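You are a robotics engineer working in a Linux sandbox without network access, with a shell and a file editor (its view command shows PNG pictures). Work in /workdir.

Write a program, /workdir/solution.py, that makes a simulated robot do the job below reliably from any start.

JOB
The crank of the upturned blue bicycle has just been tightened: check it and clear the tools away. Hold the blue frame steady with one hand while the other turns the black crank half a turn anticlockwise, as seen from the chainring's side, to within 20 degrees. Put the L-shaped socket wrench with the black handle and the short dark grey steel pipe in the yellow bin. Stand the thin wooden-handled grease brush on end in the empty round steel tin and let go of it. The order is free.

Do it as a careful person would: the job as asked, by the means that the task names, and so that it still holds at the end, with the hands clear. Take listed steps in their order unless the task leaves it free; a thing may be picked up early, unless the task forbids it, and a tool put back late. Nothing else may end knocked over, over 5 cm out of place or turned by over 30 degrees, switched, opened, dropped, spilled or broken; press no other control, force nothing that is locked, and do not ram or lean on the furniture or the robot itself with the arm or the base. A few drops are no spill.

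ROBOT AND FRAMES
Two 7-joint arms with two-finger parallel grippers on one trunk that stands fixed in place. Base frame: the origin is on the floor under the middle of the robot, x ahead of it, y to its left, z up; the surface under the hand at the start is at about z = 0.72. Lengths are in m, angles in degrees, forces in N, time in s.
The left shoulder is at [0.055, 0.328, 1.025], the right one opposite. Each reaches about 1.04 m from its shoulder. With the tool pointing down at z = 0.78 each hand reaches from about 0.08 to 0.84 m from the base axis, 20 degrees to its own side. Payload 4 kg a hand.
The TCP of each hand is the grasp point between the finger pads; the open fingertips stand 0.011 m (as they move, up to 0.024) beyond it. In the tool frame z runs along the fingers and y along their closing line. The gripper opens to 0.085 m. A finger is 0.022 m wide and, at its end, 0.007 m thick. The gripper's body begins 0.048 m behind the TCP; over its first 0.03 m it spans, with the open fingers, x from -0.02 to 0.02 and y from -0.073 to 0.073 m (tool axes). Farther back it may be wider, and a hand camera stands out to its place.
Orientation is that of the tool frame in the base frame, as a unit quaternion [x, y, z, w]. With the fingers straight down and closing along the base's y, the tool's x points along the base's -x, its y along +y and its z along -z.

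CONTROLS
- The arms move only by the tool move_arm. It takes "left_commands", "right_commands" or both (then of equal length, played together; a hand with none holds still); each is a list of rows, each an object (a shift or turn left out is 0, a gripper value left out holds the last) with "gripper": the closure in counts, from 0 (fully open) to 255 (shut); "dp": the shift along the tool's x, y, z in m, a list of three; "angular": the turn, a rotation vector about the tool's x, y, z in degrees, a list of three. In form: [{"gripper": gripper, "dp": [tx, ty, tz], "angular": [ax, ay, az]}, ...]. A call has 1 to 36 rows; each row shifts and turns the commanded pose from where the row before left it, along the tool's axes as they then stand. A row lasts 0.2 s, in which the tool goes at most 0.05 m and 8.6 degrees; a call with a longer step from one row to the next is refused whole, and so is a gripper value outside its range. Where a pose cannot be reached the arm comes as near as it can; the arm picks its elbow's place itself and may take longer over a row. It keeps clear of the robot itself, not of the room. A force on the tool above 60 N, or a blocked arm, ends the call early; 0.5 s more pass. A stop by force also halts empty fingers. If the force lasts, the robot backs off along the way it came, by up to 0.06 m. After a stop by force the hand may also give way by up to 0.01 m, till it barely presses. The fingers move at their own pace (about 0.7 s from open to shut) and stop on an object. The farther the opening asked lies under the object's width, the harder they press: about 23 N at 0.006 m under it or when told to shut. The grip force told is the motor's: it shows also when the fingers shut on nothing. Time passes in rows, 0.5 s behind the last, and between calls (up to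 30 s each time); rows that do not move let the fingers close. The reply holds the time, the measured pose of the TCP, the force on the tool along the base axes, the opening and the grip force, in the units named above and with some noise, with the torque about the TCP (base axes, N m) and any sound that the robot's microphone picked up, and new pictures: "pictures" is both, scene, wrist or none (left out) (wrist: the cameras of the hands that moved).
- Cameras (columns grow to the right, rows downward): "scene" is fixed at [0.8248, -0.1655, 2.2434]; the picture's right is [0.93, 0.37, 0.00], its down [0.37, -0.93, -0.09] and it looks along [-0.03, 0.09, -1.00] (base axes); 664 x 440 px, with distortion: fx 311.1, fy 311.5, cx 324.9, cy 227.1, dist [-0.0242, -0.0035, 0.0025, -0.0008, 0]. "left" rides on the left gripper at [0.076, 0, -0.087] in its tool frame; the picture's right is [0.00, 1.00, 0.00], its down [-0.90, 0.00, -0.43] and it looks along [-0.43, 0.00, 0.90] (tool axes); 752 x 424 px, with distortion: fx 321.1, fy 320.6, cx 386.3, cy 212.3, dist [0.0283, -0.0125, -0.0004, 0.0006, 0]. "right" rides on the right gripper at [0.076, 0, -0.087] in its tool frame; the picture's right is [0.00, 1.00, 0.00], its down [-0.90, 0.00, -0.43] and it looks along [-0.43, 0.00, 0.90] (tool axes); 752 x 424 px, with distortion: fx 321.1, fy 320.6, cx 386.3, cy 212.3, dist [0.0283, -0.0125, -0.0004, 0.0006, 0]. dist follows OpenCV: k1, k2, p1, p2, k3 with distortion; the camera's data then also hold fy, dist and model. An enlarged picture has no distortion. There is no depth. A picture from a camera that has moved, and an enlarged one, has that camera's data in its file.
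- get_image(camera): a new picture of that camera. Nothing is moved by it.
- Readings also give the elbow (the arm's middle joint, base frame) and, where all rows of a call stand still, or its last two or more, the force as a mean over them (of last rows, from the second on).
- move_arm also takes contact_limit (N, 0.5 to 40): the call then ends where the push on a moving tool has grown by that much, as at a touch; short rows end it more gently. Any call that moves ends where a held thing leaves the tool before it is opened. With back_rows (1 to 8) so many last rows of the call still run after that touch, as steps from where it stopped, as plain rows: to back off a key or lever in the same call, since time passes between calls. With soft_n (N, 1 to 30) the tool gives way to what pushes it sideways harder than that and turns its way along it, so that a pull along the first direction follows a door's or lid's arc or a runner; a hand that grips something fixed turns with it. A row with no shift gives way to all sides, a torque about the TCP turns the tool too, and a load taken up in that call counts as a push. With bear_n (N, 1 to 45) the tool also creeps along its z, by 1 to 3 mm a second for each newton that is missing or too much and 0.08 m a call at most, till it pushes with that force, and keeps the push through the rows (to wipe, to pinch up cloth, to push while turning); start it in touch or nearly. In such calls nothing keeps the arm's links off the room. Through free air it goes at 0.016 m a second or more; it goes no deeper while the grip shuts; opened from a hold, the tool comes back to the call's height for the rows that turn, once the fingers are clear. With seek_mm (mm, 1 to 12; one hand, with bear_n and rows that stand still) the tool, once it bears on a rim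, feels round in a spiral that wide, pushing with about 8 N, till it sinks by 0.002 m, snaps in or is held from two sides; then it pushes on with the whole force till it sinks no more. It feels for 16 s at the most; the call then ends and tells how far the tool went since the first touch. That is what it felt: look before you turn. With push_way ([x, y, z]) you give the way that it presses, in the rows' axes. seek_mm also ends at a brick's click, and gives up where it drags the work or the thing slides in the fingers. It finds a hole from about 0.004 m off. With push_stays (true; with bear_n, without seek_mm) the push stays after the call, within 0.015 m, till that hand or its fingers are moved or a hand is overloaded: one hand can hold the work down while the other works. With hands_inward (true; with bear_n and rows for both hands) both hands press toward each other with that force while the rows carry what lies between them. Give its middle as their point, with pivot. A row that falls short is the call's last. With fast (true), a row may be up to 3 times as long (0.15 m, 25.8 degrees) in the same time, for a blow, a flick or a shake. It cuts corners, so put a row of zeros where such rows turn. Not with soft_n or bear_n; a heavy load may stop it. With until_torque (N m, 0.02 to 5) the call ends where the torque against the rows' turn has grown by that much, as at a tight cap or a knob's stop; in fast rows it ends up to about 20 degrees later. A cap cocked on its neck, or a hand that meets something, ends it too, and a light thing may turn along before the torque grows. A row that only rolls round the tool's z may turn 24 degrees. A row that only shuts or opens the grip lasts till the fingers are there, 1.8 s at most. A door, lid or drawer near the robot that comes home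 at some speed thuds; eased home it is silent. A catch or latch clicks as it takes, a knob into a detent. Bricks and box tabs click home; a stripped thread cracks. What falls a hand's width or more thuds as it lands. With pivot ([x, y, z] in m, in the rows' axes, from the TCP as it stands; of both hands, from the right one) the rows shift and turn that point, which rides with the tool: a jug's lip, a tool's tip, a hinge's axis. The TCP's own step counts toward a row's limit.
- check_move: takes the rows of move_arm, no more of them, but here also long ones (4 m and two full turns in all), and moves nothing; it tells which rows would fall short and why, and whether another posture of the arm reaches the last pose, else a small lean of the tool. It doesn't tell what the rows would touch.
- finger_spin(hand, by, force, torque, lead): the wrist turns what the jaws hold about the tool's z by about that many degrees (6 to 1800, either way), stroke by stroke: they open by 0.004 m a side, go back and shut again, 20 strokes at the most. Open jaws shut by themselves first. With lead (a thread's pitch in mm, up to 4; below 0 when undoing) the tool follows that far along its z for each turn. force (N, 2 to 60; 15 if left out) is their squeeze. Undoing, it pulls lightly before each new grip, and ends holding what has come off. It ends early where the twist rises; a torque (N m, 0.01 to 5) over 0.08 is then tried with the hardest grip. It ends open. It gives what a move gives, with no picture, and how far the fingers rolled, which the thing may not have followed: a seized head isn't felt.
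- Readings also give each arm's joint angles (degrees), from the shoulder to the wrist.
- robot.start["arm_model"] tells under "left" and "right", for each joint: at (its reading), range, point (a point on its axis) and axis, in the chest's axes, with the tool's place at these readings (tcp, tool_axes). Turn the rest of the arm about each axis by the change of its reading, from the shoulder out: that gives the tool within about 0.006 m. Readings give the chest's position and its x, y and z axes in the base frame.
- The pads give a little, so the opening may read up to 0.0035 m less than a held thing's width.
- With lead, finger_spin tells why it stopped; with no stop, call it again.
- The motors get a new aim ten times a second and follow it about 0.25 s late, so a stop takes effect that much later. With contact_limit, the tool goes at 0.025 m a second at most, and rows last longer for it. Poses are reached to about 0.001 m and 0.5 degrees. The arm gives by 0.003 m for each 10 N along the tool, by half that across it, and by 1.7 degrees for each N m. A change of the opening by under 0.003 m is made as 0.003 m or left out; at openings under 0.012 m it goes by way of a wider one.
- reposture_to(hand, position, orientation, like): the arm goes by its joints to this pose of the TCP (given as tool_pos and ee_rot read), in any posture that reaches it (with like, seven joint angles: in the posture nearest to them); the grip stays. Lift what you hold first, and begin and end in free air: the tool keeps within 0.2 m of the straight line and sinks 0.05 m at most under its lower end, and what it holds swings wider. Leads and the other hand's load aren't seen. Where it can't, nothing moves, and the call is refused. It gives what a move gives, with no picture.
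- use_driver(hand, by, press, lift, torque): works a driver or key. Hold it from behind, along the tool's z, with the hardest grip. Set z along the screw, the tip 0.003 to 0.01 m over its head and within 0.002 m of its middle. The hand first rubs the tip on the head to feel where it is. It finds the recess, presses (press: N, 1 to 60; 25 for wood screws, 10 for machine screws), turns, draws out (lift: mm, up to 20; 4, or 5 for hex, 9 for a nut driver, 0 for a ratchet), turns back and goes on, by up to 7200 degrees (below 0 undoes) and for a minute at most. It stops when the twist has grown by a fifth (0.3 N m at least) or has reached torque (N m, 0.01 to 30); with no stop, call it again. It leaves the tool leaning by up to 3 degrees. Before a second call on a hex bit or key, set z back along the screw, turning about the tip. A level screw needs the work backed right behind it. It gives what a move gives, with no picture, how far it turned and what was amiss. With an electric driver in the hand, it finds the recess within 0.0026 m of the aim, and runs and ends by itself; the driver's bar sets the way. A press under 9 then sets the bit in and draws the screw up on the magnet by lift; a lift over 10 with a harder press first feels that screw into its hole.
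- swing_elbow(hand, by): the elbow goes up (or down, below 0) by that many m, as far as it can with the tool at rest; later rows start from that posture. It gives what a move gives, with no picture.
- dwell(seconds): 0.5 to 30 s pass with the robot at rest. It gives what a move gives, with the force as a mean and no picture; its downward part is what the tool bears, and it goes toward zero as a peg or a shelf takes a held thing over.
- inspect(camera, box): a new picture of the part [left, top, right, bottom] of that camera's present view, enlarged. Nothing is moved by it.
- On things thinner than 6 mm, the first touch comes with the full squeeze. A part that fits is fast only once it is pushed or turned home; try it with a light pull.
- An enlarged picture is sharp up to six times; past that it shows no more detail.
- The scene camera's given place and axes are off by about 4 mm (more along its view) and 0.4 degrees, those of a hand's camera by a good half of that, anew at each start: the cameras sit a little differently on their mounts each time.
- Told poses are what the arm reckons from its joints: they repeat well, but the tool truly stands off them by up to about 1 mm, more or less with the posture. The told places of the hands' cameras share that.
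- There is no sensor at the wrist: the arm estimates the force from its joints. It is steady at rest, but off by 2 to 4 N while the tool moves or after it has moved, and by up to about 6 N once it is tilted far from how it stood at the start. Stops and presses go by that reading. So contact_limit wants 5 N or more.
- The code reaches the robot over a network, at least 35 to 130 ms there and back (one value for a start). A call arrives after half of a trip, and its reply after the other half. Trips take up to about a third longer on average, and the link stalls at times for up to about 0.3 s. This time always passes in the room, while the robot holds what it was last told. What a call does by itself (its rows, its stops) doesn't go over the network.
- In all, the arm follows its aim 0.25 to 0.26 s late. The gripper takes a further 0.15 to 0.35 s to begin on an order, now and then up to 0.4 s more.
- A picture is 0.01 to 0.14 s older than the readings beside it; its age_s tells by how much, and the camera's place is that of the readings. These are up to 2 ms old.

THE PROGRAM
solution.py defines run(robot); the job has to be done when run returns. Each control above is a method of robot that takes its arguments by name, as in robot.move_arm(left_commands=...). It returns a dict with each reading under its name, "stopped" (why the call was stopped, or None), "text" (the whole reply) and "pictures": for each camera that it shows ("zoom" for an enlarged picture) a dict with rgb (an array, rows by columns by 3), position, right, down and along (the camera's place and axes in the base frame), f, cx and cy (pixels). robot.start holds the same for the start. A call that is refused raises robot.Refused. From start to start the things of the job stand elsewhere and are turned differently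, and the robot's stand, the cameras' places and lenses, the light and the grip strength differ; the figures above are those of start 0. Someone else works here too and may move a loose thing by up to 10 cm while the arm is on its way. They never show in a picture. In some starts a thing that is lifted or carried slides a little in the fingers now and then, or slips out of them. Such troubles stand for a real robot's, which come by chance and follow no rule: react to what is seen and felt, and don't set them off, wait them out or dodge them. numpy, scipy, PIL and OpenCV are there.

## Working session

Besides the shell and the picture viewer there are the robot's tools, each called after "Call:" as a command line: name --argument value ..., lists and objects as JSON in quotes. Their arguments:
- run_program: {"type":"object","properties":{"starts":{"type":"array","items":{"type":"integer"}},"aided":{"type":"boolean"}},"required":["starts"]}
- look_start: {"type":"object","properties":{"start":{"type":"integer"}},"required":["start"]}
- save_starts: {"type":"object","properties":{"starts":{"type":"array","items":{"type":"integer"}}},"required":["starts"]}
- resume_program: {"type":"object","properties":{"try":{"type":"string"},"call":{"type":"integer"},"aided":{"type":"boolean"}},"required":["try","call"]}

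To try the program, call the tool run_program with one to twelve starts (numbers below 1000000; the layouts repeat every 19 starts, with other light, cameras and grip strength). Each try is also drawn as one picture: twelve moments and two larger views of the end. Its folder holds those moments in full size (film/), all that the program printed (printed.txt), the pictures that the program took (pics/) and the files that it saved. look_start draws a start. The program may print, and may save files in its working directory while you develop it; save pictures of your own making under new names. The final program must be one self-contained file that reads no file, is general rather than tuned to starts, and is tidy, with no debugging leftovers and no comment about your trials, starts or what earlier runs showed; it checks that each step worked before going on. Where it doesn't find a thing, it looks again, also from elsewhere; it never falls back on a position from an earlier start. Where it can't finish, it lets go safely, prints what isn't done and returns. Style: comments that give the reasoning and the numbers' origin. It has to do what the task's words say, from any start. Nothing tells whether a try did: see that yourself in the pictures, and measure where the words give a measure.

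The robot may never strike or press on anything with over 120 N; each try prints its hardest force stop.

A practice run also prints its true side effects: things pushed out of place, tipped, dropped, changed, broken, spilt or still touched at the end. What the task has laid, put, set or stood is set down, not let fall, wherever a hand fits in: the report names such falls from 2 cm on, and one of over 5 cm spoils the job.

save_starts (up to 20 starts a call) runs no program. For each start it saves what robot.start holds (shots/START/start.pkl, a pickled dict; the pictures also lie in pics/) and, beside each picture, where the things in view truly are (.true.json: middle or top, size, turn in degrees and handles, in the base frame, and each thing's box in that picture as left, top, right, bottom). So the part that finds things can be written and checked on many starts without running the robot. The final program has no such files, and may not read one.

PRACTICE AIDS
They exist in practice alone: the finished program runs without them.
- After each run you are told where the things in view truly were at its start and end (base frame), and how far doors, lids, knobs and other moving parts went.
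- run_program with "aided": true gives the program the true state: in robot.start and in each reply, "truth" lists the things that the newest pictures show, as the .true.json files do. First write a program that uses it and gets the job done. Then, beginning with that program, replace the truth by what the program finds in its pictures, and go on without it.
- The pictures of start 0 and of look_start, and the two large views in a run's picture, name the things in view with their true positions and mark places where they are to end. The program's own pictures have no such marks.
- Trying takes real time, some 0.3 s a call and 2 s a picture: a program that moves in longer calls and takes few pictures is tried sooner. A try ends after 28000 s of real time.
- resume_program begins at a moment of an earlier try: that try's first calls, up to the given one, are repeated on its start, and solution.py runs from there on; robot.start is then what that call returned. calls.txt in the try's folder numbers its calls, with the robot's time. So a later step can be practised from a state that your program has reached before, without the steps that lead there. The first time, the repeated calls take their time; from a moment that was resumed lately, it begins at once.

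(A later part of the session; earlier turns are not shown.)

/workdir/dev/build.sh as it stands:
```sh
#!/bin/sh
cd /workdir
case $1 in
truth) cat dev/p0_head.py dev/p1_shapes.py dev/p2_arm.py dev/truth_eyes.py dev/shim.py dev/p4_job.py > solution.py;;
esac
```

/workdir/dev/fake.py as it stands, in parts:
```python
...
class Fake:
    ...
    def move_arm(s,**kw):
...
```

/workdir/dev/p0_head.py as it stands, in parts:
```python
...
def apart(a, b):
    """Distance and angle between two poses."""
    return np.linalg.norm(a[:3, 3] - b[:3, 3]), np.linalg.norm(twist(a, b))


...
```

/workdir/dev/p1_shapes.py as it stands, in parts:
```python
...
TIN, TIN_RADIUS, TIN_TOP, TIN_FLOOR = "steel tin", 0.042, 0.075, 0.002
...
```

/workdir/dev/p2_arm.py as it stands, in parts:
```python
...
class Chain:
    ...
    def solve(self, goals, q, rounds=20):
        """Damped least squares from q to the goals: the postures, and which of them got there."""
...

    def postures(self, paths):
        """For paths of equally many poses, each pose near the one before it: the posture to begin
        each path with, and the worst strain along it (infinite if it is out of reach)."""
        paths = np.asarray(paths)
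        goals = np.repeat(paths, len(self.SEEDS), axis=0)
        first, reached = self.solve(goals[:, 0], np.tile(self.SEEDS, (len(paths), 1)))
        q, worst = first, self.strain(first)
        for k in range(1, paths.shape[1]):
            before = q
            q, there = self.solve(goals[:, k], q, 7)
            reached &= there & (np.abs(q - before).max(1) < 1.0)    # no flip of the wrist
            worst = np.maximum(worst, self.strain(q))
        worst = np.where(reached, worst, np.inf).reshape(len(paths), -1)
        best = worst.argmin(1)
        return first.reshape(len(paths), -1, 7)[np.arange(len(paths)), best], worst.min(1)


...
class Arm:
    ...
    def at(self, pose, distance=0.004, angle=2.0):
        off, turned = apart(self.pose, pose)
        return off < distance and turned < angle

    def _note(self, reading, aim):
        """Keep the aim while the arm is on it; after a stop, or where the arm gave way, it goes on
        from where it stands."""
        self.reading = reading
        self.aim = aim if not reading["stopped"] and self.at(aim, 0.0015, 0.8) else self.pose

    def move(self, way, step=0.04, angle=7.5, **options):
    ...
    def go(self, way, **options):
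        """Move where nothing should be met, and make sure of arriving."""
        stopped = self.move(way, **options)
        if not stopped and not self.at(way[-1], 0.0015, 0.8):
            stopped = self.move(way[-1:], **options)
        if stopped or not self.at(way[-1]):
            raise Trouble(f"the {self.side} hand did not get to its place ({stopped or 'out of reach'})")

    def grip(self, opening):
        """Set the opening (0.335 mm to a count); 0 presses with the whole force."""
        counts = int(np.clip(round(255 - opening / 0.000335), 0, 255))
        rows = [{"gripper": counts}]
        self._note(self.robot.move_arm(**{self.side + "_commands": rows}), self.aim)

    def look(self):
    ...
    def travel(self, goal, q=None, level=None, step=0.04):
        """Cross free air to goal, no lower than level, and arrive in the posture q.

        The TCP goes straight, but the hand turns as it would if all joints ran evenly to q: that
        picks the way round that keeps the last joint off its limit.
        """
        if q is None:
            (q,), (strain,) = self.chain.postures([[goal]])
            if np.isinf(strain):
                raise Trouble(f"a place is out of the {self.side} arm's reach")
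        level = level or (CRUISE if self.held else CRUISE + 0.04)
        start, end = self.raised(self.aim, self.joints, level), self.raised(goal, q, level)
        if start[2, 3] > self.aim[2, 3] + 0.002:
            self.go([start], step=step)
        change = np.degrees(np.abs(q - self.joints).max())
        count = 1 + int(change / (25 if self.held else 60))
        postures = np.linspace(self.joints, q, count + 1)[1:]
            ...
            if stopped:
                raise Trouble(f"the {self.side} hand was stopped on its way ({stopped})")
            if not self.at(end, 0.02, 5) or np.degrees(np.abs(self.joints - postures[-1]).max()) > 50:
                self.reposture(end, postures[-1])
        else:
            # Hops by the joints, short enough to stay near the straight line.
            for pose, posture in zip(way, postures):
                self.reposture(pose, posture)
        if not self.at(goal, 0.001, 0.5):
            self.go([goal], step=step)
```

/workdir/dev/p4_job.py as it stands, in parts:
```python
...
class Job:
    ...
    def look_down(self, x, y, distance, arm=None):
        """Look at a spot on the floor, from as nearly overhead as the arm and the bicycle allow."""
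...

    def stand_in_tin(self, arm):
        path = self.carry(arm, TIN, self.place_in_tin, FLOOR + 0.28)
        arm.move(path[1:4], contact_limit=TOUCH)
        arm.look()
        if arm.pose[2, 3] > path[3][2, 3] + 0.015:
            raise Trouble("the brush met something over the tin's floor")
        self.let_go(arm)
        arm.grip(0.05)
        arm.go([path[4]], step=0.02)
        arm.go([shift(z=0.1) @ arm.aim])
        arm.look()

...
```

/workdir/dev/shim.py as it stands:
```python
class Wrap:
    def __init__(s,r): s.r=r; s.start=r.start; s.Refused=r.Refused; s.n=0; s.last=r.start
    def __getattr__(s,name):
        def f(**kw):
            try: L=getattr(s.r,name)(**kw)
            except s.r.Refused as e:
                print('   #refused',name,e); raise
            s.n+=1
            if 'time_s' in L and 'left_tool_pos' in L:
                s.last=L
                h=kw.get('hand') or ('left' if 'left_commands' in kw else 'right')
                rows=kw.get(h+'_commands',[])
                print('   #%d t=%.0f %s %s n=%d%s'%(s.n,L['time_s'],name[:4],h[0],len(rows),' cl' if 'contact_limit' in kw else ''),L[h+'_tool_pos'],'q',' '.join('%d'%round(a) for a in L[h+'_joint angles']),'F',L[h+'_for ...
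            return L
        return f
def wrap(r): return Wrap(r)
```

View /workdir/v/m.png

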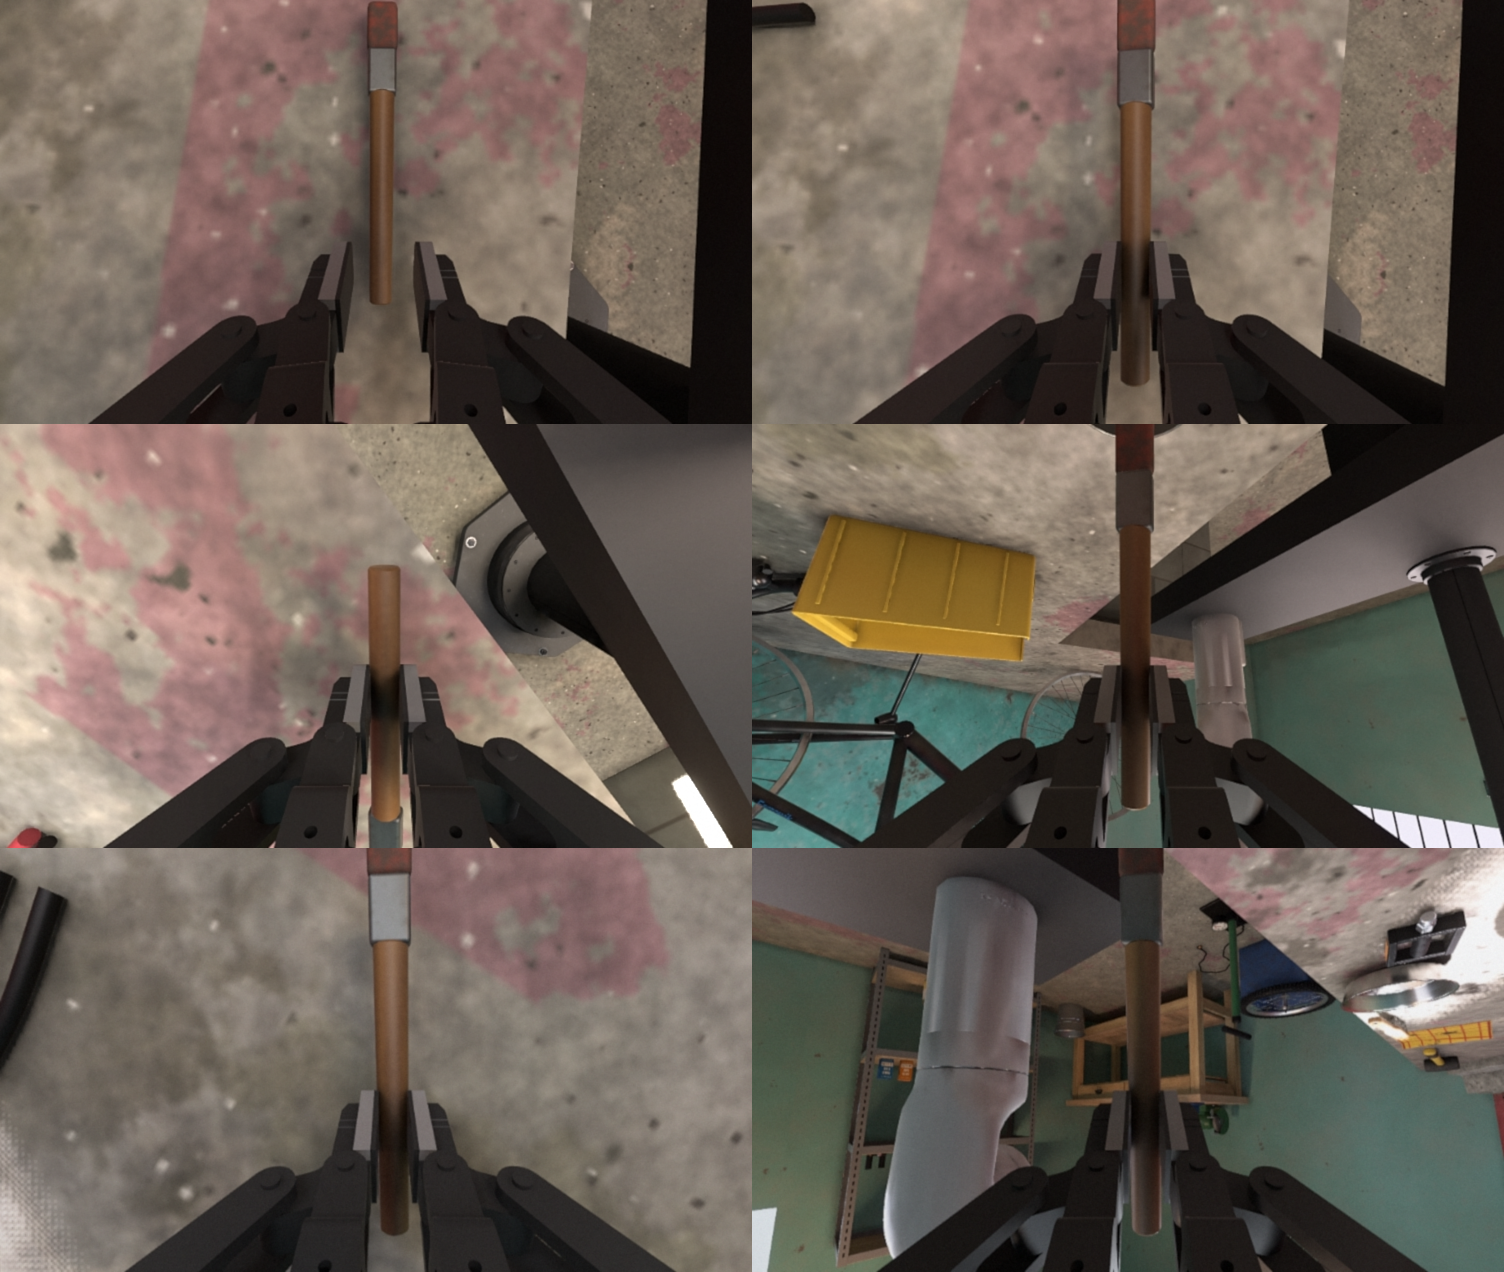

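```bash
cd /workdir && python3 - <<'E'
s=open('/workdir/dev/p2_arm.py').read()
s=s.replace('''    def _note(self, reading, aim):
        """Keep the aim while the arm is on it; after a stop, or where the arm gave way, it goes on
        from where it stands."""
        self.reading = reading
        self.aim = aim if not reading["stopped"] and self.at(aim, 0.0015, 0.8) else self.pose
''','''    def _note(self, reading, aim, slack=0.0035):
        """Keep the aim while the arm is on it; after a stop, or where the arm gave way, it goes on
        from where it stands."""
        self.reading = reading
        self.aim = aim if not reading["stopped"] and self.at(aim, slack, 1.5) else self.pose
''')
s=s.replace("if not stopped and not self.at(way[-1], 0.0015, 0.8):","if not stopped and not self.at(way[-1], 0.0035, 1.5):")
s=s.replace('''        self._note(self.robot.move_arm(**{self.side + "_commands": rows}), self.aim)
''','''        before = self.pose
        self._note(self.robot.move_arm(**{self.side + "_commands": rows}), self.aim)
        if not self.at(before, 0.0015):     # closing fingers draw the hand onto a fixed thing
            self.aim = self.pose
''')
s=s.replace("def _note(self, reading, aim, slack=0.0035)","def _note(self, reading, aim)").replace("self.at(aim, slack, 1.5)","self.at(aim, 0.0035, 1.5)")
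s=s.replace("if not self.at(goal, 0.001, 0.5):","if apart(self.aim, goal) > (1e-4, 0):")
s=s.replace("if apart(self.aim, goal) > (1e-4, 0):","if not np.allclose(self.aim, goal, atol=1e-4):")
s=s.replace('''    def postures(self, paths):
        """For paths of equally many poses, each pose near the one before it: the posture to begin
        each path with, and the worst strain along it (infinite if it is out of reach)."""
        paths = np.asarray(paths)
        goals = np.repeat(paths, len(self.SEEDS), axis=0)
        first, reached = self.solve(goals[:, 0], np.tile(self.SEEDS, (len(paths), 1)))
''','''    def postures(self, paths, now=None):
        """For paths of equally many poses, each pose near the one before it: the posture to begin
        each path with, and the worst strain along it (infinite if it is out of reach). Given the
        posture that the arm has now, those near it are preferred."""
        paths = np.asarray(paths)
        seeds = self.SEEDS if now is None else np.vstack([self.SEEDS, now])
        goals = np.repeat(paths, len(seeds), axis=0)
        first, reached = self.solve(goals[:, 0], np.tile(seeds, (len(paths), 1)))
''')
s=s.replace('''        worst = np.where(reached, worst, np.inf)''','''        if now is not None:
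            worst += 0.15 * np.abs(first - now).sum(1)
        worst = np.where(reached, worst, np.inf)''')
s=s.replace("self.chain.postures([[goal]])\n            if","self.chain.postures([[goal]], self.joints)\n            if")
open('/workdir/dev/p2_arm.py','w').write(s)
s=open('/workdir/dev/shim.py').read()
s='''import builtins as _b
_log=open('log.txt','w',buffering=1)
def print(*a):
    _b.print(*a,file=_log)
    if not str(a[0]).startswith(' '): _b.print(*a)
'''+s
s=s.replace("L['stopped'] or ''","L[h+'_grip_force'],L['stopped'] or ''")
open('/workdir/dev/shim.py','w').write(s)
s=open('/workdir/dev/p4_job.py').read()
s=s.replace('''    def stand_in_tin(self, arm):
''','''    def stand_in_tin(self, arm):
        # Once the brush is upright the camera looks past the tin, so it is looked at beforehand.
        self.look_down(*self.where[TIN][:2, 3], 0.32, arm)
''')
open('/workdir/dev/p4_job.py','w').write(s)
E
dev/build.sh truth; cd /tmp && OMP_NUM_THREADS=1 python3 /workdir/dev/fake.py $(seq 0 18) > /tmp/f.txt 2>&1; grep -n "Trying\|Looking\|Error\|Trouble:\|short" /tmp/f.txt | cut -c1-200 | uniq -f1 -c | head -70; head -50 /tmp/log.txt | grep -v "^  view" | cut -c1-100
```

```text
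=== start 0
   #1 t=0 repo l n=0 [0.3736, 0.3355, 1.1295] q 4 0 5 91 0 89 1 F [0.0, 0.0, 0.0] o 0.0853 0.0 
   #2 t=0 repo r n=0 [0.3736, -0.3347, 1.1293] q 4 0 5 91 0 89 1 F [0.0, 0.0, 0.0] o 0.0853 0.1 
   #3 t=0 repo l n=0 [0.4685, 0.2832, 1.2274] q -14 -8 6 97 -40 70 49 F [0.0, 0.0, 0.0] o 0.0853 0.0
   #4 t=0 repo l n=0 [0.5635, 0.231, 1.3254] q -20 -14 -16 109 -72 22 71 F [0.0, 0.0, 0.0] o 0.0853 
   #6 t=0 repo r n=0 [0.4685, -0.2828, 1.2273] q -14 -8 6 97 -40 70 49 F [0.0, 0.0, 0.0] o 0.0853 0.
   #7 t=0 repo r n=0 [0.5635, -0.231, 1.3254] q -20 -14 -16 109 -72 22 72 F [0.0, 0.0, 0.0] o 0.0853
   #9 t=0 repo r n=0 [0.6641, -0.1507, 1.2834] q -15 10 -15 99 -94 37 104 F [0.0, 0.0, 0.0] o 0.0853
   #10 t=0 repo r n=0 [0.7646, -0.0705, 1.2414] q -6 33 -15 87 -116 47 135 F [0.0, 0.0, 0.0] o 0.085
   #12 t=0 repo r n=0 [0.7522, -0.0147, 1.2438] q 36 25 26 70 -49 31 43 F [0.0, 0.0, 0.0] o 0.0853 0
   #13 t=0 repo r n=0 [0.7397, 0.0412, 1.2462] q 22 33 -29 86 -51 -49 57 F [0.0, 0.0, 0.0] o 0.0853 
   #15 t=0 repo l n=0 [0.6307, 0.2652, 1.2264] q 8 3 -15 110 -87 -32 106 F [0.0, 0.0, 0.0] o 0.0853 
   #16 t=0 repo l n=0 [0.6979, 0.2995, 1.1274] q 6 27 -10 124 -28 -65 77 F [0.0, 0.0, 0.0] o 0.0853 
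   #17 t=0 move l n=2 [0.7668, 0.3117, 1.1274] q 4 33 -9 112 -25 -58 78 F [0.0, 0.0, 0.0] o 0.0853 0
   #19 t=0 move l n=2 [0.8456, 0.3256, 1.1274] q 2 39 -7 96 -24 -50 80 F [0.0, 0.0, 0.0] o 0.0853 0.
   #20 t=0 move l n=2 cl [0.9146, 0.3377, 1.1274] q 1 46 -6 81 -24 -41 82 F [0.0, 0.0, 0.0] o 0.0853
   #21 t=0 move l n=1 [0.9146, 0.3377, 1.1274] q 1 46 -6 81 -24 -41 82 F [0.0, 0.0, 0.0] o 0.05 0.0 
   #22 t=1 move r n=1 [0.7397, 0.0412, 1.2462] q 22 33 -29 86 -51 -49 57 F [0.0, 0.0, 0.0] o 0.0499 
   #23 t=1 repo r n=0 [0.7419, 0.0168, 1.267] q 12 35 -43 88 -45 -55 2 F [0.0, 0.0, 0.0] o 0.0499 0.
   #24 t=1 repo r n=0 [0.7441, -0.0076, 1.2878] q 4 39 -57 88 -40 -63 -52 F [0.0, 0.0, 0.0] o 0.0499
   #25 t=1 repo r n=0 [0.7463, -0.0319, 1.3087] q 1 45 -70 86 -36 -74 -105 F [0.0, 0.0, 0.0] o 0.049
   #26 t=1 repo r n=0 [0.7485, -0.0563, 1.3295] q 2 52 -82 81 -31 -86 -157 F [0.0, 0.0, 0.0] o 0.049
   #27 t=1 move r n=4 [0.8568, -0.023, 1.3228] q 11 60 -77 54 -26 -70 -151 F [0.0, 0.0, 0.0] o 0.049
   #28 t=1 move r n=2 cl [0.906, -0.0285, 1.3295] q 15 63 -76 40 -26 -60 -146 F [0.0, 0.0, 0.0] o 0.
   #29 t=1 move r n=1 [0.906, -0.0285, 1.3295] q 15 63 -76 40 -26 -60 -146 F [0.0, 0.0, 0.0] o 0.018
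   #30 t=1 move r n=36 [0.8714, 0.1678, 1.3191] q 25 55 -31 37 -52 -16 -30 F [0.0, 0.0, 0.0] o 0.018
   #31 t=1 move r n=12 [0.8722, 0.1635, 1.2365] q 26 54 -27 39 -96 -18 50 F [0.0, 0.0, 0.0] o 0.018 
   #32 t=1 move r n=1 [0.8722, 0.1635, 1.2365] q 26 54 -27 39 -96 -18 50 F [0.0, 0.0, 0.0] o 0.0499 
   #33 t=1 move r n=6 [0.7146, 0.1357, 1.2365] q 27 32 -23 81 -54 -27 -5 F [0.0, 0.0, 0.0] o 0.0499 
   #34 t=1 move r n=1 [0.7146, 0.1357, 1.2365] q 27 32 -23 81 -54 -27 -5 F [0.0, 0.0, 0.0] o 0.0851 
   #35 t=1 repo r n=0 [0.7396, 0.0326, 1.2389] q 15 34 -20 97 -1 -52 -19 F [0.0, 0.0, 0.0] o 0.0851 
   #36 t=1 repo r n=0 [0.7646, -0.0705, 1.2414] q -10 34 -21 87 65 -45 -44 F [0.0, 0.0, 0.0] o 0.085
   #38 t=1 repo r n=0 [0.7522, -0.0147, 1.2438] q 7 39 -24 98 8 -64 9 F [0.0, 0.0, 0.0] o 0.0851 0.1
   #39 t=1 repo r n=0 [0.7397, 0.0412, 1.2462] q 22 33 -29 86 -51 -49 57 F [0.0, 0.0, 0.0] o 0.0851 
crank 25.5 25.5
   #41 t=1 move l n=1 [0.9146, 0.3377, 1.1274] q 1 46 -6 81 -24 -41 82 F [0.0, 0.0, 0.0] o 0.0851 0.
   #42 t=1 move l n=6 [0.6979, 0.2995, 1.1274] q 6 27 -10 124 -28 -65 77 F [0.0, 0.0, 0.0] o 0.0851 
   #43 t=1 repo r n=0 [0.6031, -0.1559, 1.2108] q -60 6 -79 117 2 -13 14 F [0.0, 0.0, 0.0] o 0.0851 
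   #44 t=1 repo r n=0 [0.4666, -0.3529, 1.1754] q -28 -13 -8 107 -28 53 57 F [0.0, 0.0, 0.0] o 0.085
   #45 t=1 repo r n=0 [0.33, -0.55, 1.14] q -40 5 0 84 0 91 39 F [0.0, 0.0, 0.0] o 0.0851 0.1 
   #46 t=1 repo l n=0 [0.585, 0.2694, 1.1424] q -32 0 -28 124 65 -18 -28 F [0.0, 0.0, 0.0] o 0.0851 
   #47 t=1 repo l n=0 [0.4721, 0.2393, 1.1573] q 1 -9 2 106 -23 51 42 F [0.0, 0.0, 0.0] o 0.0851 0.0
   #48 t=1 repo l n=0 [0.3592, 0.2092, 1.1722] q 22 -5 -1 89 2 88 -15 F [0.0, 0.0, 0.0] o 0.0851 0.0
```

Call:
run_program --starts '[0,2,3,4,5,7,9,10]' --aided true

```text
start 0: the program ran to its end; ended at 273 s after 131 calls; force stops 0; side effects: none; picture: runs/008_start0/film.png
truly, at the start (base frame, m): bicycle frame middle [0.969, 0.11, 1.018], turned -90.0 degrees; crank middle [0.914, 0.061, 1.289], turned to -0.5 degrees (shut 0.0, open 360.0); socket wrench middle [0.753, -0.122, 0.73], turned -168.0 degrees; spares bin middle [0.363, 0.399, 0.782], turned -156.0 degrees; steel pipe middle [0.797, -0.184, 0.732], turned -157.0 degrees; grease brush middle [0.515, -0.037, 0.727], turned 100.0 degrees; open tin middle [0.406, -0.388, 0.757], turned 108.0 degrees
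truly, at the end (base frame, m): bicycle frame middle [0.969, 0.11, 1.018], turned -90.0 degrees; crank middle [0.91, 0.083, 1.278], turned to 180.8 degrees (shut 0.0, open 360.0); socket wrench middle [0.349, 0.4, 0.734], turned -67.0 degrees; spares bin middle [0.363, 0.399, 0.782], turned -156.0 degrees; steel pipe middle [0.416, 0.416, 0.736], turned -66.0 degrees; grease brush middle [0.409, -0.365, 0.788], turned -91.0 degrees; open tin middle [0.406, -0.388, 0.757], turned 107.0 degrees; black bicycle middle [0.516, 0.876, 1.161], turned -90.0 degrees; pedal middle [0.363, -0.741, 0.73], turned -10.0 degrees
truly, parts that move: crank turns from 0 (shut) to 360 (open) degrees: -0.5 at the start, -1.4 to 180.8 on the way, 180.8 at the end; chain turns from -100 (shut) to 100 (open) degrees: 8.6 at the start, 3.6 to 8.6 on the way, 3.6 at the end; chain turns from -100 (shut) to 100 (open) degrees: 4.4 at the start, 4.4 to 4.6 on the way, 4.6 at the end; chain turns from -100 (shut) to 100 (open) degrees: 8.6 at the start, 8.6 to 8.9 on the way, 8.9 at the end; rear derailleur turns from -14 (shut) to 14 (open) degrees: -0.4 at the start, -1 to -0.4 on the way, -1 at the end; chain turns from -100 (shut) to 100 (open) degrees: -7.9 at the start, -7.9 to -7.4 on the way, -7.4 at the end; chain turns from -100 (shut) to 100 (open) degrees: 13.7 at the start, 13.7 to 13.7 on the way, 13.7 at the end; chain turns from -100 (shut) to 100 (open) degrees: 3.9 at the start, 3.6 to 3.9 on the way, 3.6 at the end
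crank 25.5 206.7

start 2: the program ran to its end; ended at 272 s after 132 calls; force stops 0; side effects: none; picture: runs/008_start2/film.png
truly, at the start (base frame, m): bicycle frame middle [0.969, 0.06, 1.018], turned -90.0 degrees; crank middle [0.914, 0.011, 1.289], turned to -0.5 degrees (shut 0.0, open 360.0); socket wrench middle [0.753, -0.172, 0.73], turned -168.0 degrees; spares bin middle [0.375, 0.339, 0.782], turned 88.0 degrees; steel pipe middle [0.797, -0.234, 0.732], turned -157.0 degrees; grease brush middle [0.34, -0.021, 0.727], turned 85.0 degrees; open tin middle [0.561, -0.169, 0.757], turned -4.0 degrees
truly, at the end (base frame, m): bicycle frame middle [0.969, 0.06, 1.018], turned -90.0 degrees; crank middle [0.91, 0.033, 1.277], turned to 182.0 degrees (shut 0.0, open 360.0); socket wrench middle [0.376, 0.334, 0.734], turned -1.0 degrees; spares bin middle [0.375, 0.339, 0.782], turned 88.0 degrees; steel pipe middle [0.374, 0.394, 0.736], turned 178.0 degrees; grease brush middle [0.552, -0.203, 0.806], turned 77.0 degrees; open tin middle [0.561, -0.17, 0.757], turned -4.0 degrees; black bicycle middle [0.516, 0.826, 1.161], turned -90.0 degrees
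truly, parts that move: crank turns from 0 (shut) to 360 (open) degrees: -0.5 at the start, -2 to 182 on the way, 182 at the end; lower fork legs slides from 0 (shut) to 35 (open) mm: 0.5 at the start, 0.3 to 0.5 on the way, 0.3 at the end; rear derailleur turns from -14 (shut) to 14 (open) degrees: -0.4 at the start, -0.4 to -0.4 on the way, -0.4 at the end; chain turns from -100 (shut) to 100 (open) degrees: 13.7 at the start, 13.7 to 13.7 on the way, 13.7 at the end; chain turns from -100 (shut) to 100 (open) degrees: 3.9 at the start, 3.9 to 3.9 on the way, 3.9 at the end; chain turns from -100 (shut) to 100 (open) degrees: -7.9 at the start, -7.9 to -7.9 on the way, -7.9 at the end; chain turns from -100 (shut) to 100 (open) degrees: 4.4 at the start, 4.4 to 4.6 on the way, 4.6 at the end; chain turns from -100 (shut) to 100 (open) degrees: -3.3 at the start, -3.9 to -3.3 on the way, -3.9 at the end
crank 25.5 208.0

start 3: the program ran to its end; ended at 287 s after 131 calls; force stops 0; side effects: none; picture: runs/008_start3/film.png
truly, at the start (base frame, m): bicycle frame middle [0.969, 0.06, 1.018], turned -90.0 degrees; crank middle [0.914, 0.011, 1.289], turned to -0.5 degrees (shut 0.0, open 360.0); socket wrench middle [0.753, -0.172, 0.73], turned -168.0 degrees; spares bin middle [0.332, 0.256, 0.782], turned 101.0 degrees; steel pipe middle [0.797, -0.234, 0.732], turned -157.0 degrees; grease brush middle [0.389, 0.02, 0.727], turned -177.0 degrees; open tin middle [0.426, -0.352, 0.757], turned -159.0 degrees
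truly, at the end (base frame, m): bicycle frame middle [0.969, 0.06, 1.018], turned -90.0 degrees; crank middle [0.91, 0.033, 1.277], turned to 181.5 degrees (shut 0.0, open 360.0); socket wrench middle [0.334, 0.272, 0.734], turned -169.0 degrees; spares bin middle [0.332, 0.256, 0.782], turned 101.0 degrees; steel pipe middle [0.32, 0.294, 0.747], turned 8.0 degrees; grease brush middle [0.417, -0.385, 0.806], turned 66.0 degrees; open tin middle [0.426, -0.352, 0.757], turned -159.0 degrees
truly, parts that move: crank turns from 0 (shut) to 360 (open) degrees: -0.5 at the start, -1.3 to 181.5 on the way, 181.5 at the end; lower fork legs slides from 0 (shut) to 35 (open) mm: 0.5 at the start, 0.3 to 0.5 on the way, 0.3 at the end; rear derailleur turns from -14 (shut) to 14 (open) degrees: -0.4 at the start, -0.4 to -0.4 on the way, -0.4 at the end; chain turns from -100 (shut) to 100 (open) degrees: 13.7 at the start, 13.7 to 13.7 on the way, 13.7 at the end; chain turns from -100 (shut) to 100 (open) degrees: -7.9 at the start, -7.9 to -7.9 on the way, -7.9 at the end; chain turns from -100 (shut) to 100 (open) degrees: 3.9 at the start, 3.9 to 3.9 on the way, 3.9 at the end; chain turns from -100 (shut) to 100 (open) degrees: 4.4 at the start, 4.4 to 4.6 on the way, 4.6 at the end; chain turns from -100 (shut) to 100 (open) degrees: -3.3 at the start, -4 to -3.3 on the way, -4 at the end
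crank 25.5 207.5

start 4: the program ran to its end; ended at 283 s after 132 calls; force stops 0; side effects: none; picture: runs/008_start4/film.png
truly, at the start (base frame, m): bicycle frame middle [0.969, 0.11, 1.018], turned -90.0 degrees; crank middle [0.914, 0.061, 1.289], turned to -0.5 degrees (shut 0.0, open 360.0); socket wrench middle [0.753, -0.122, 0.73], turned -168.0 degrees; spares bin middle [0.375, 0.346, 0.782], turned -30.0 degrees; steel pipe middle [0.797, -0.184, 0.732], turned -157.0 degrees; grease brush middle [0.459, 0.013, 0.727], turned -123.0 degrees; open tin middle [0.419, -0.215, 0.757], turned 64.0 degrees
truly, at the end (base frame, m): bicycle frame middle [0.969, 0.11, 1.018], turned -90.0 degrees; crank middle [0.91, 0.083, 1.278], turned to 180.8 degrees (shut 0.0, open 360.0); socket wrench middle [0.36, 0.351, 0.734], turned -121.0 degrees; spares bin middle [0.375, 0.346, 0.782], turned -30.0 degrees; steel pipe middle [0.334, 0.358, 0.747], turned -123.0 degrees; grease brush middle [0.452, -0.206, 0.806], turned -163.0 degrees; open tin middle [0.419, -0.215, 0.757], turned 64.0 degrees; black bicycle middle [0.516, 0.876, 1.161], turned -90.0 degrees; pedal middle [0.363, -0.741, 0.73], turned -10.0 degrees
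truly, parts that move: crank turns from 0 (shut) to 360 (open) degrees: -0.5 at the start, -1.5 to 180.8 on the way, 180.8 at the end; chain turns from -100 (shut) to 100 (open) degrees: 8.6 at the start, 4.6 to 8.6 on the way, 4.6 at the end; chain turns from -100 (shut) to 100 (open) degrees: 4.4 at the start, 4.4 to 4.6 on the way, 4.6 at the end; chain turns from -100 (shut) to 100 (open) degrees: 8.6 at the start, 8.6 to 8.9 on the way, 8.9 at the end; rear derailleur turns from -14 (shut) to 14 (open) degrees: -0.4 at the start, -1 to -0.4 on the way, -1 at the end; chain turns from -100 (shut) to 100 (open) degrees: -7.9 at the start, -7.9 to -7.4 on the way, -7.4 at the end; chain turns from -100 (shut) to 100 (open) degrees: 13.7 at the start, 13.7 to 13.7 on the way, 13.7 at the end; chain turns from -100 (shut) to 100 (open) degrees: 3.9 at the start, 3.6 to 3.9 on the way, 3.6 at the end
crank 25.5 206.7

start 5: the program ran to its end; ended at 294 s after 142 calls; force stops 0; side effects: none; picture: runs/008_start5/film.png
truly, at the start (base frame, m): bicycle frame middle [0.969, 0.11, 1.018], turned -90.0 degrees; crank middle [0.914, 0.061, 1.289], turned to -0.5 degrees (shut 0.0, open 360.0); socket wrench middle [0.753, -0.122, 0.73], turned -168.0 degrees; spares bin middle [0.35, 0.373, 0.782], turned 115.0 degrees; steel pipe middle [0.797, -0.184, 0.732], turned -157.0 degrees; grease brush middle [0.338, -0.078, 0.727], turned 23.0 degrees; open tin middle [0.431, -0.343, 0.757], turned -88.0 degrees
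truly, at the end (base frame, m): bicycle frame middle [0.969, 0.11, 1.018], turned -90.0 degrees; crank middle [0.91, 0.083, 1.278], turned to 180.5 degrees (shut 0.0, open 360.0); socket wrench middle [0.358, 0.36, 0.734], turned 24.0 degrees; spares bin middle [0.35, 0.373, 0.782], turned 115.0 degrees; steel pipe middle [0.32, 0.421, 0.736], turned -155.0 degrees; grease brush middle [0.423, -0.376, 0.806], turned 74.0 degrees; open tin middle [0.43, -0.344, 0.757], turned -87.0 degrees; black bicycle middle [0.516, 0.876, 1.161], turned -90.0 degrees; pedal middle [0.363, -0.741, 0.73], turned -10.0 degrees
truly, parts that move: crank turns from 0 (shut) to 360 (open) degrees: -0.5 at the start, -1.4 to 180.5 on the way, 180.5 at the end; chain turns from -100 (shut) to 100 (open) degrees: 8.6 at the start, -3.6 to 8.6 on the way, -3.6 at the end; chain turns from -100 (shut) to 100 (open) degrees: 4.4 at the start, 4.4 to 4.6 on the way, 4.6 at the end; chain turns from -100 (shut) to 100 (open) degrees: 8.6 at the start, 8.6 to 8.9 on the way, 8.9 at the end; rear derailleur turns from -14 (shut) to 14 (open) degrees: -0.4 at the start, -1 to -0.4 on the way, -1 at the end; chain turns from -100 (shut) to 100 (open) degrees: -7.9 at the start, -7.9 to -7.4 on the way, -7.4 at the end; chain turns from -100 (shut) to 100 (open) degrees: 13.7 at the start, 13.7 to 13.7 on the way, 13.7 at the end; chain turns from -100 (shut) to 100 (open) degrees: 3.9 at the start, 3.6 to 3.9 on the way, 3.6 at the end
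crank 25.5 206.4
Trying again: the left hand did not get to its place (out of reach).

start 7: the program ran to its end; ended at 272 s after 129 calls; force stops 0; side effects: none; picture: runs/008_start7/film.png
truly, at the start (base frame, m): bicycle frame middle [0.969, 0.11, 1.018], turned -90.0 degrees; crank middle [0.914, 0.061, 1.289], turned to -0.5 degrees (shut 0.0, open 360.0); socket wrench middle [0.753, -0.122, 0.73], turned -168.0 degrees; spares bin middle [0.414, 0.309, 0.782], turned 148.0 degrees; steel pipe middle [0.797, -0.184, 0.732], turned -157.0 degrees; grease brush middle [0.394, -0.092, 0.727], turned 172.0 degrees; open tin middle [0.28, -0.187, 0.757], turned 70.0 degrees
truly, at the end (base frame, m): bicycle frame middle [0.969, 0.11, 1.018], turned -90.0 degrees; crank middle [0.91, 0.083, 1.277], turned to 181.0 degrees (shut 0.0, open 360.0); socket wrench middle [0.404, 0.321, 0.734], turned -122.0 degrees; spares bin middle [0.414, 0.309, 0.782], turned 148.0 degrees; steel pipe middle [0.374, 0.327, 0.747], turned -125.0 degrees; grease brush middle [0.25, -0.17, 0.807], turned -28.0 degrees; open tin middle [0.28, -0.187, 0.757], turned 70.0 degrees; black bicycle middle [0.516, 0.876, 1.161], turned -90.0 degrees; pedal middle [0.363, -0.741, 0.73], turned -10.0 degrees
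truly, parts that move: crank turns from 0 (shut) to 360 (open) degrees: -0.5 at the start, -1.4 to 181 on the way, 181 at the end; chain turns from -100 (shut) to 100 (open) degrees: 4.4 at the start, -9.1 to 4.6 on the way, -9.1 at the end; rear derailleur turns from -14 (shut) to 14 (open) degrees: -0.4 at the start, -1 to -0.4 on the way, -1 at the end; chain turns from -100 (shut) to 100 (open) degrees: 4.4 at the start, 4.4 to 4.6 on the way, 4.6 at the end; chain turns from -100 (shut) to 100 (open) degrees: -7.9 at the start, -7.9 to -7.4 on the way, -7.4 at the end; chain turns from -100 (shut) to 100 (open) degrees: 13.7 at the start, 13.7 to 13.7 on the way, 13.7 at the end; chain turns from -100 (shut) to 100 (open) degrees: 3.9 at the start, 3.6 to 3.9 on the way, 3.6 at the end; chain turns from -100 (shut) to 100 (open) degrees: 8.6 at the start, 8.6 to 8.9 on the way, 8.9 at the end
crank 25.5 207.0

start 9: the program ran to its end; ended at 297 s after 135 calls; force stops 0; side effects: none; picture: runs/008_start9/film.png
truly, at the start (base frame, m): bicycle frame middle [0.969, 0.11, 1.018], turned -90.0 degrees; crank middle [0.914, 0.061, 1.289], turned to -0.5 degrees (shut 0.0, open 360.0); socket wrench middle [0.753, -0.122, 0.73], turned -168.0 degrees; spares bin middle [0.478, 0.372, 0.782], turned -45.0 degrees; steel pipe middle [0.797, -0.184, 0.732], turned -157.0 degrees; grease brush middle [0.477, -0.194, 0.727], turned 13.0 degrees; open tin middle [0.436, -0.419, 0.757], turned -118.0 degrees
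truly, at the end (base frame, m): bicycle frame middle [0.969, 0.11, 1.018], turned -90.0 degrees; crank middle [0.91, 0.083, 1.277], turned to 181.1 degrees (shut 0.0, open 360.0); socket wrench middle [0.464, 0.382, 0.734], turned -136.0 degrees; spares bin middle [0.478, 0.372, 0.782], turned -45.0 degrees; steel pipe middle [0.438, 0.391, 0.746], turned -138.0 degrees; grease brush middle [0.465, -0.438, 0.806], turned 142.0 degrees; open tin middle [0.436, -0.419, 0.757], turned -118.0 degrees; pedal middle [0.363, -0.741, 0.73], turned -10.0 degrees
truly, parts that move: crank turns from 0 (shut) to 360 (open) degrees: -0.5 at the start, -1.4 to 181.1 on the way, 181.1 at the end; chain turns from -100 (shut) to 100 (open) degrees: 8.6 at the start, 4.6 to 8.6 on the way, 4.6 at the end; chain turns from -100 (shut) to 100 (open) degrees: 4.4 at the start, 4.4 to 4.6 on the way, 4.6 at the end; chain turns from -100 (shut) to 100 (open) degrees: 8.6 at the start, 8.6 to 8.9 on the way, 8.9 at the end; rear derailleur turns from -14 (shut) to 14 (open) degrees: -0.4 at the start, -1 to -0.4 on the way, -1 at the end; chain turns from -100 (shut) to 100 (open) degrees: -7.9 at the start, -7.9 to -7.4 on the way, -7.4 at the end; chain turns from -100 (shut) to 100 (open) degrees: 13.7 at the start, 13.7 to 13.7 on the way, 13.7 at the end; chain turns from -100 (shut) to 100 (open) degrees: 3.9 at the start, 3.6 to 3.9 on the way, 3.6 at the end
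crank 25.5 207.0

start 10: the program ran to its end; ended at 343 s after 167 calls; force stops 0; side effects: spares bin was pushed out of place; picture: runs/008_start10/film.png
truly, at the start (base frame, m): bicycle frame middle [0.969, 0.06, 1.018], turned -90.0 degrees; crank middle [0.914, 0.011, 1.289], turned to -0.5 degrees (shut 0.0, open 360.0); socket wrench middle [0.753, -0.172, 0.73], turned -168.0 degrees; spares bin middle [0.338, 0.383, 0.782], turned 115.0 degrees; steel pipe middle [0.797, -0.234, 0.732], turned -157.0 degrees; grease brush middle [0.335, -0.219, 0.727], turned 1.0 degrees; open tin middle [0.435, -0.422, 0.757], turned 25.0 degrees
truly, at the end (base frame, m): bicycle frame middle [0.969, 0.06, 1.018], turned -90.0 degrees; crank middle [0.91, 0.033, 1.278], turned to 180.8 degrees (shut 0.0, open 360.0); socket wrench middle [0.309, 0.523, 0.734], turned 62.0 degrees; spares bin middle [0.3, 0.528, 0.782], turned 151.0 degrees; steel pipe middle [0.257, 0.565, 0.736], turned -118.0 degrees; grease brush middle [0.426, -0.456, 0.806], turned 74.0 degrees; open tin middle [0.435, -0.423, 0.757], turned 25.0 degrees; black bicycle middle [0.516, 0.826, 1.161], turned -90.0 degrees
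truly, parts that move: crank turns from 0 (shut) to 360 (open) degrees: -0.5 at the start, -1 to 180.8 on the way, 180.8 at the end; lower fork legs slides from 0 (shut) to 35 (open) mm: 0.5 at the start, 0.3 to 0.5 on the way, 0.3 at the end; rear derailleur turns from -14 (shut) to 14 (open) degrees: -0.4 at the start, -0.4 to -0.4 on the way, -0.4 at the end; chain turns from -100 (shut) to 100 (open) degrees: 13.7 at the start, 13.7 to 13.7 on the way, 13.7 at the end; chain turns from -100 (shut) to 100 (open) degrees: -7.9 at the start, -7.9 to -7.9 on the way, -7.9 at the end; chain turns from -100 (shut) to 100 (open) degrees: 4.4 at the start, 4.4 to 4.6 on the way, 4.6 at the end; chain turns from -100 (shut) to 100 (open) degrees: 3.9 at the start, 3.7 to 3.9 on the way, 3.7 at the end; chain turns from -100 (shut) to 100 (open) degrees: -3.3 at the start, -3.9 to -3.3 on the way, -3.9 at the end
crank 25.5 206.8
```

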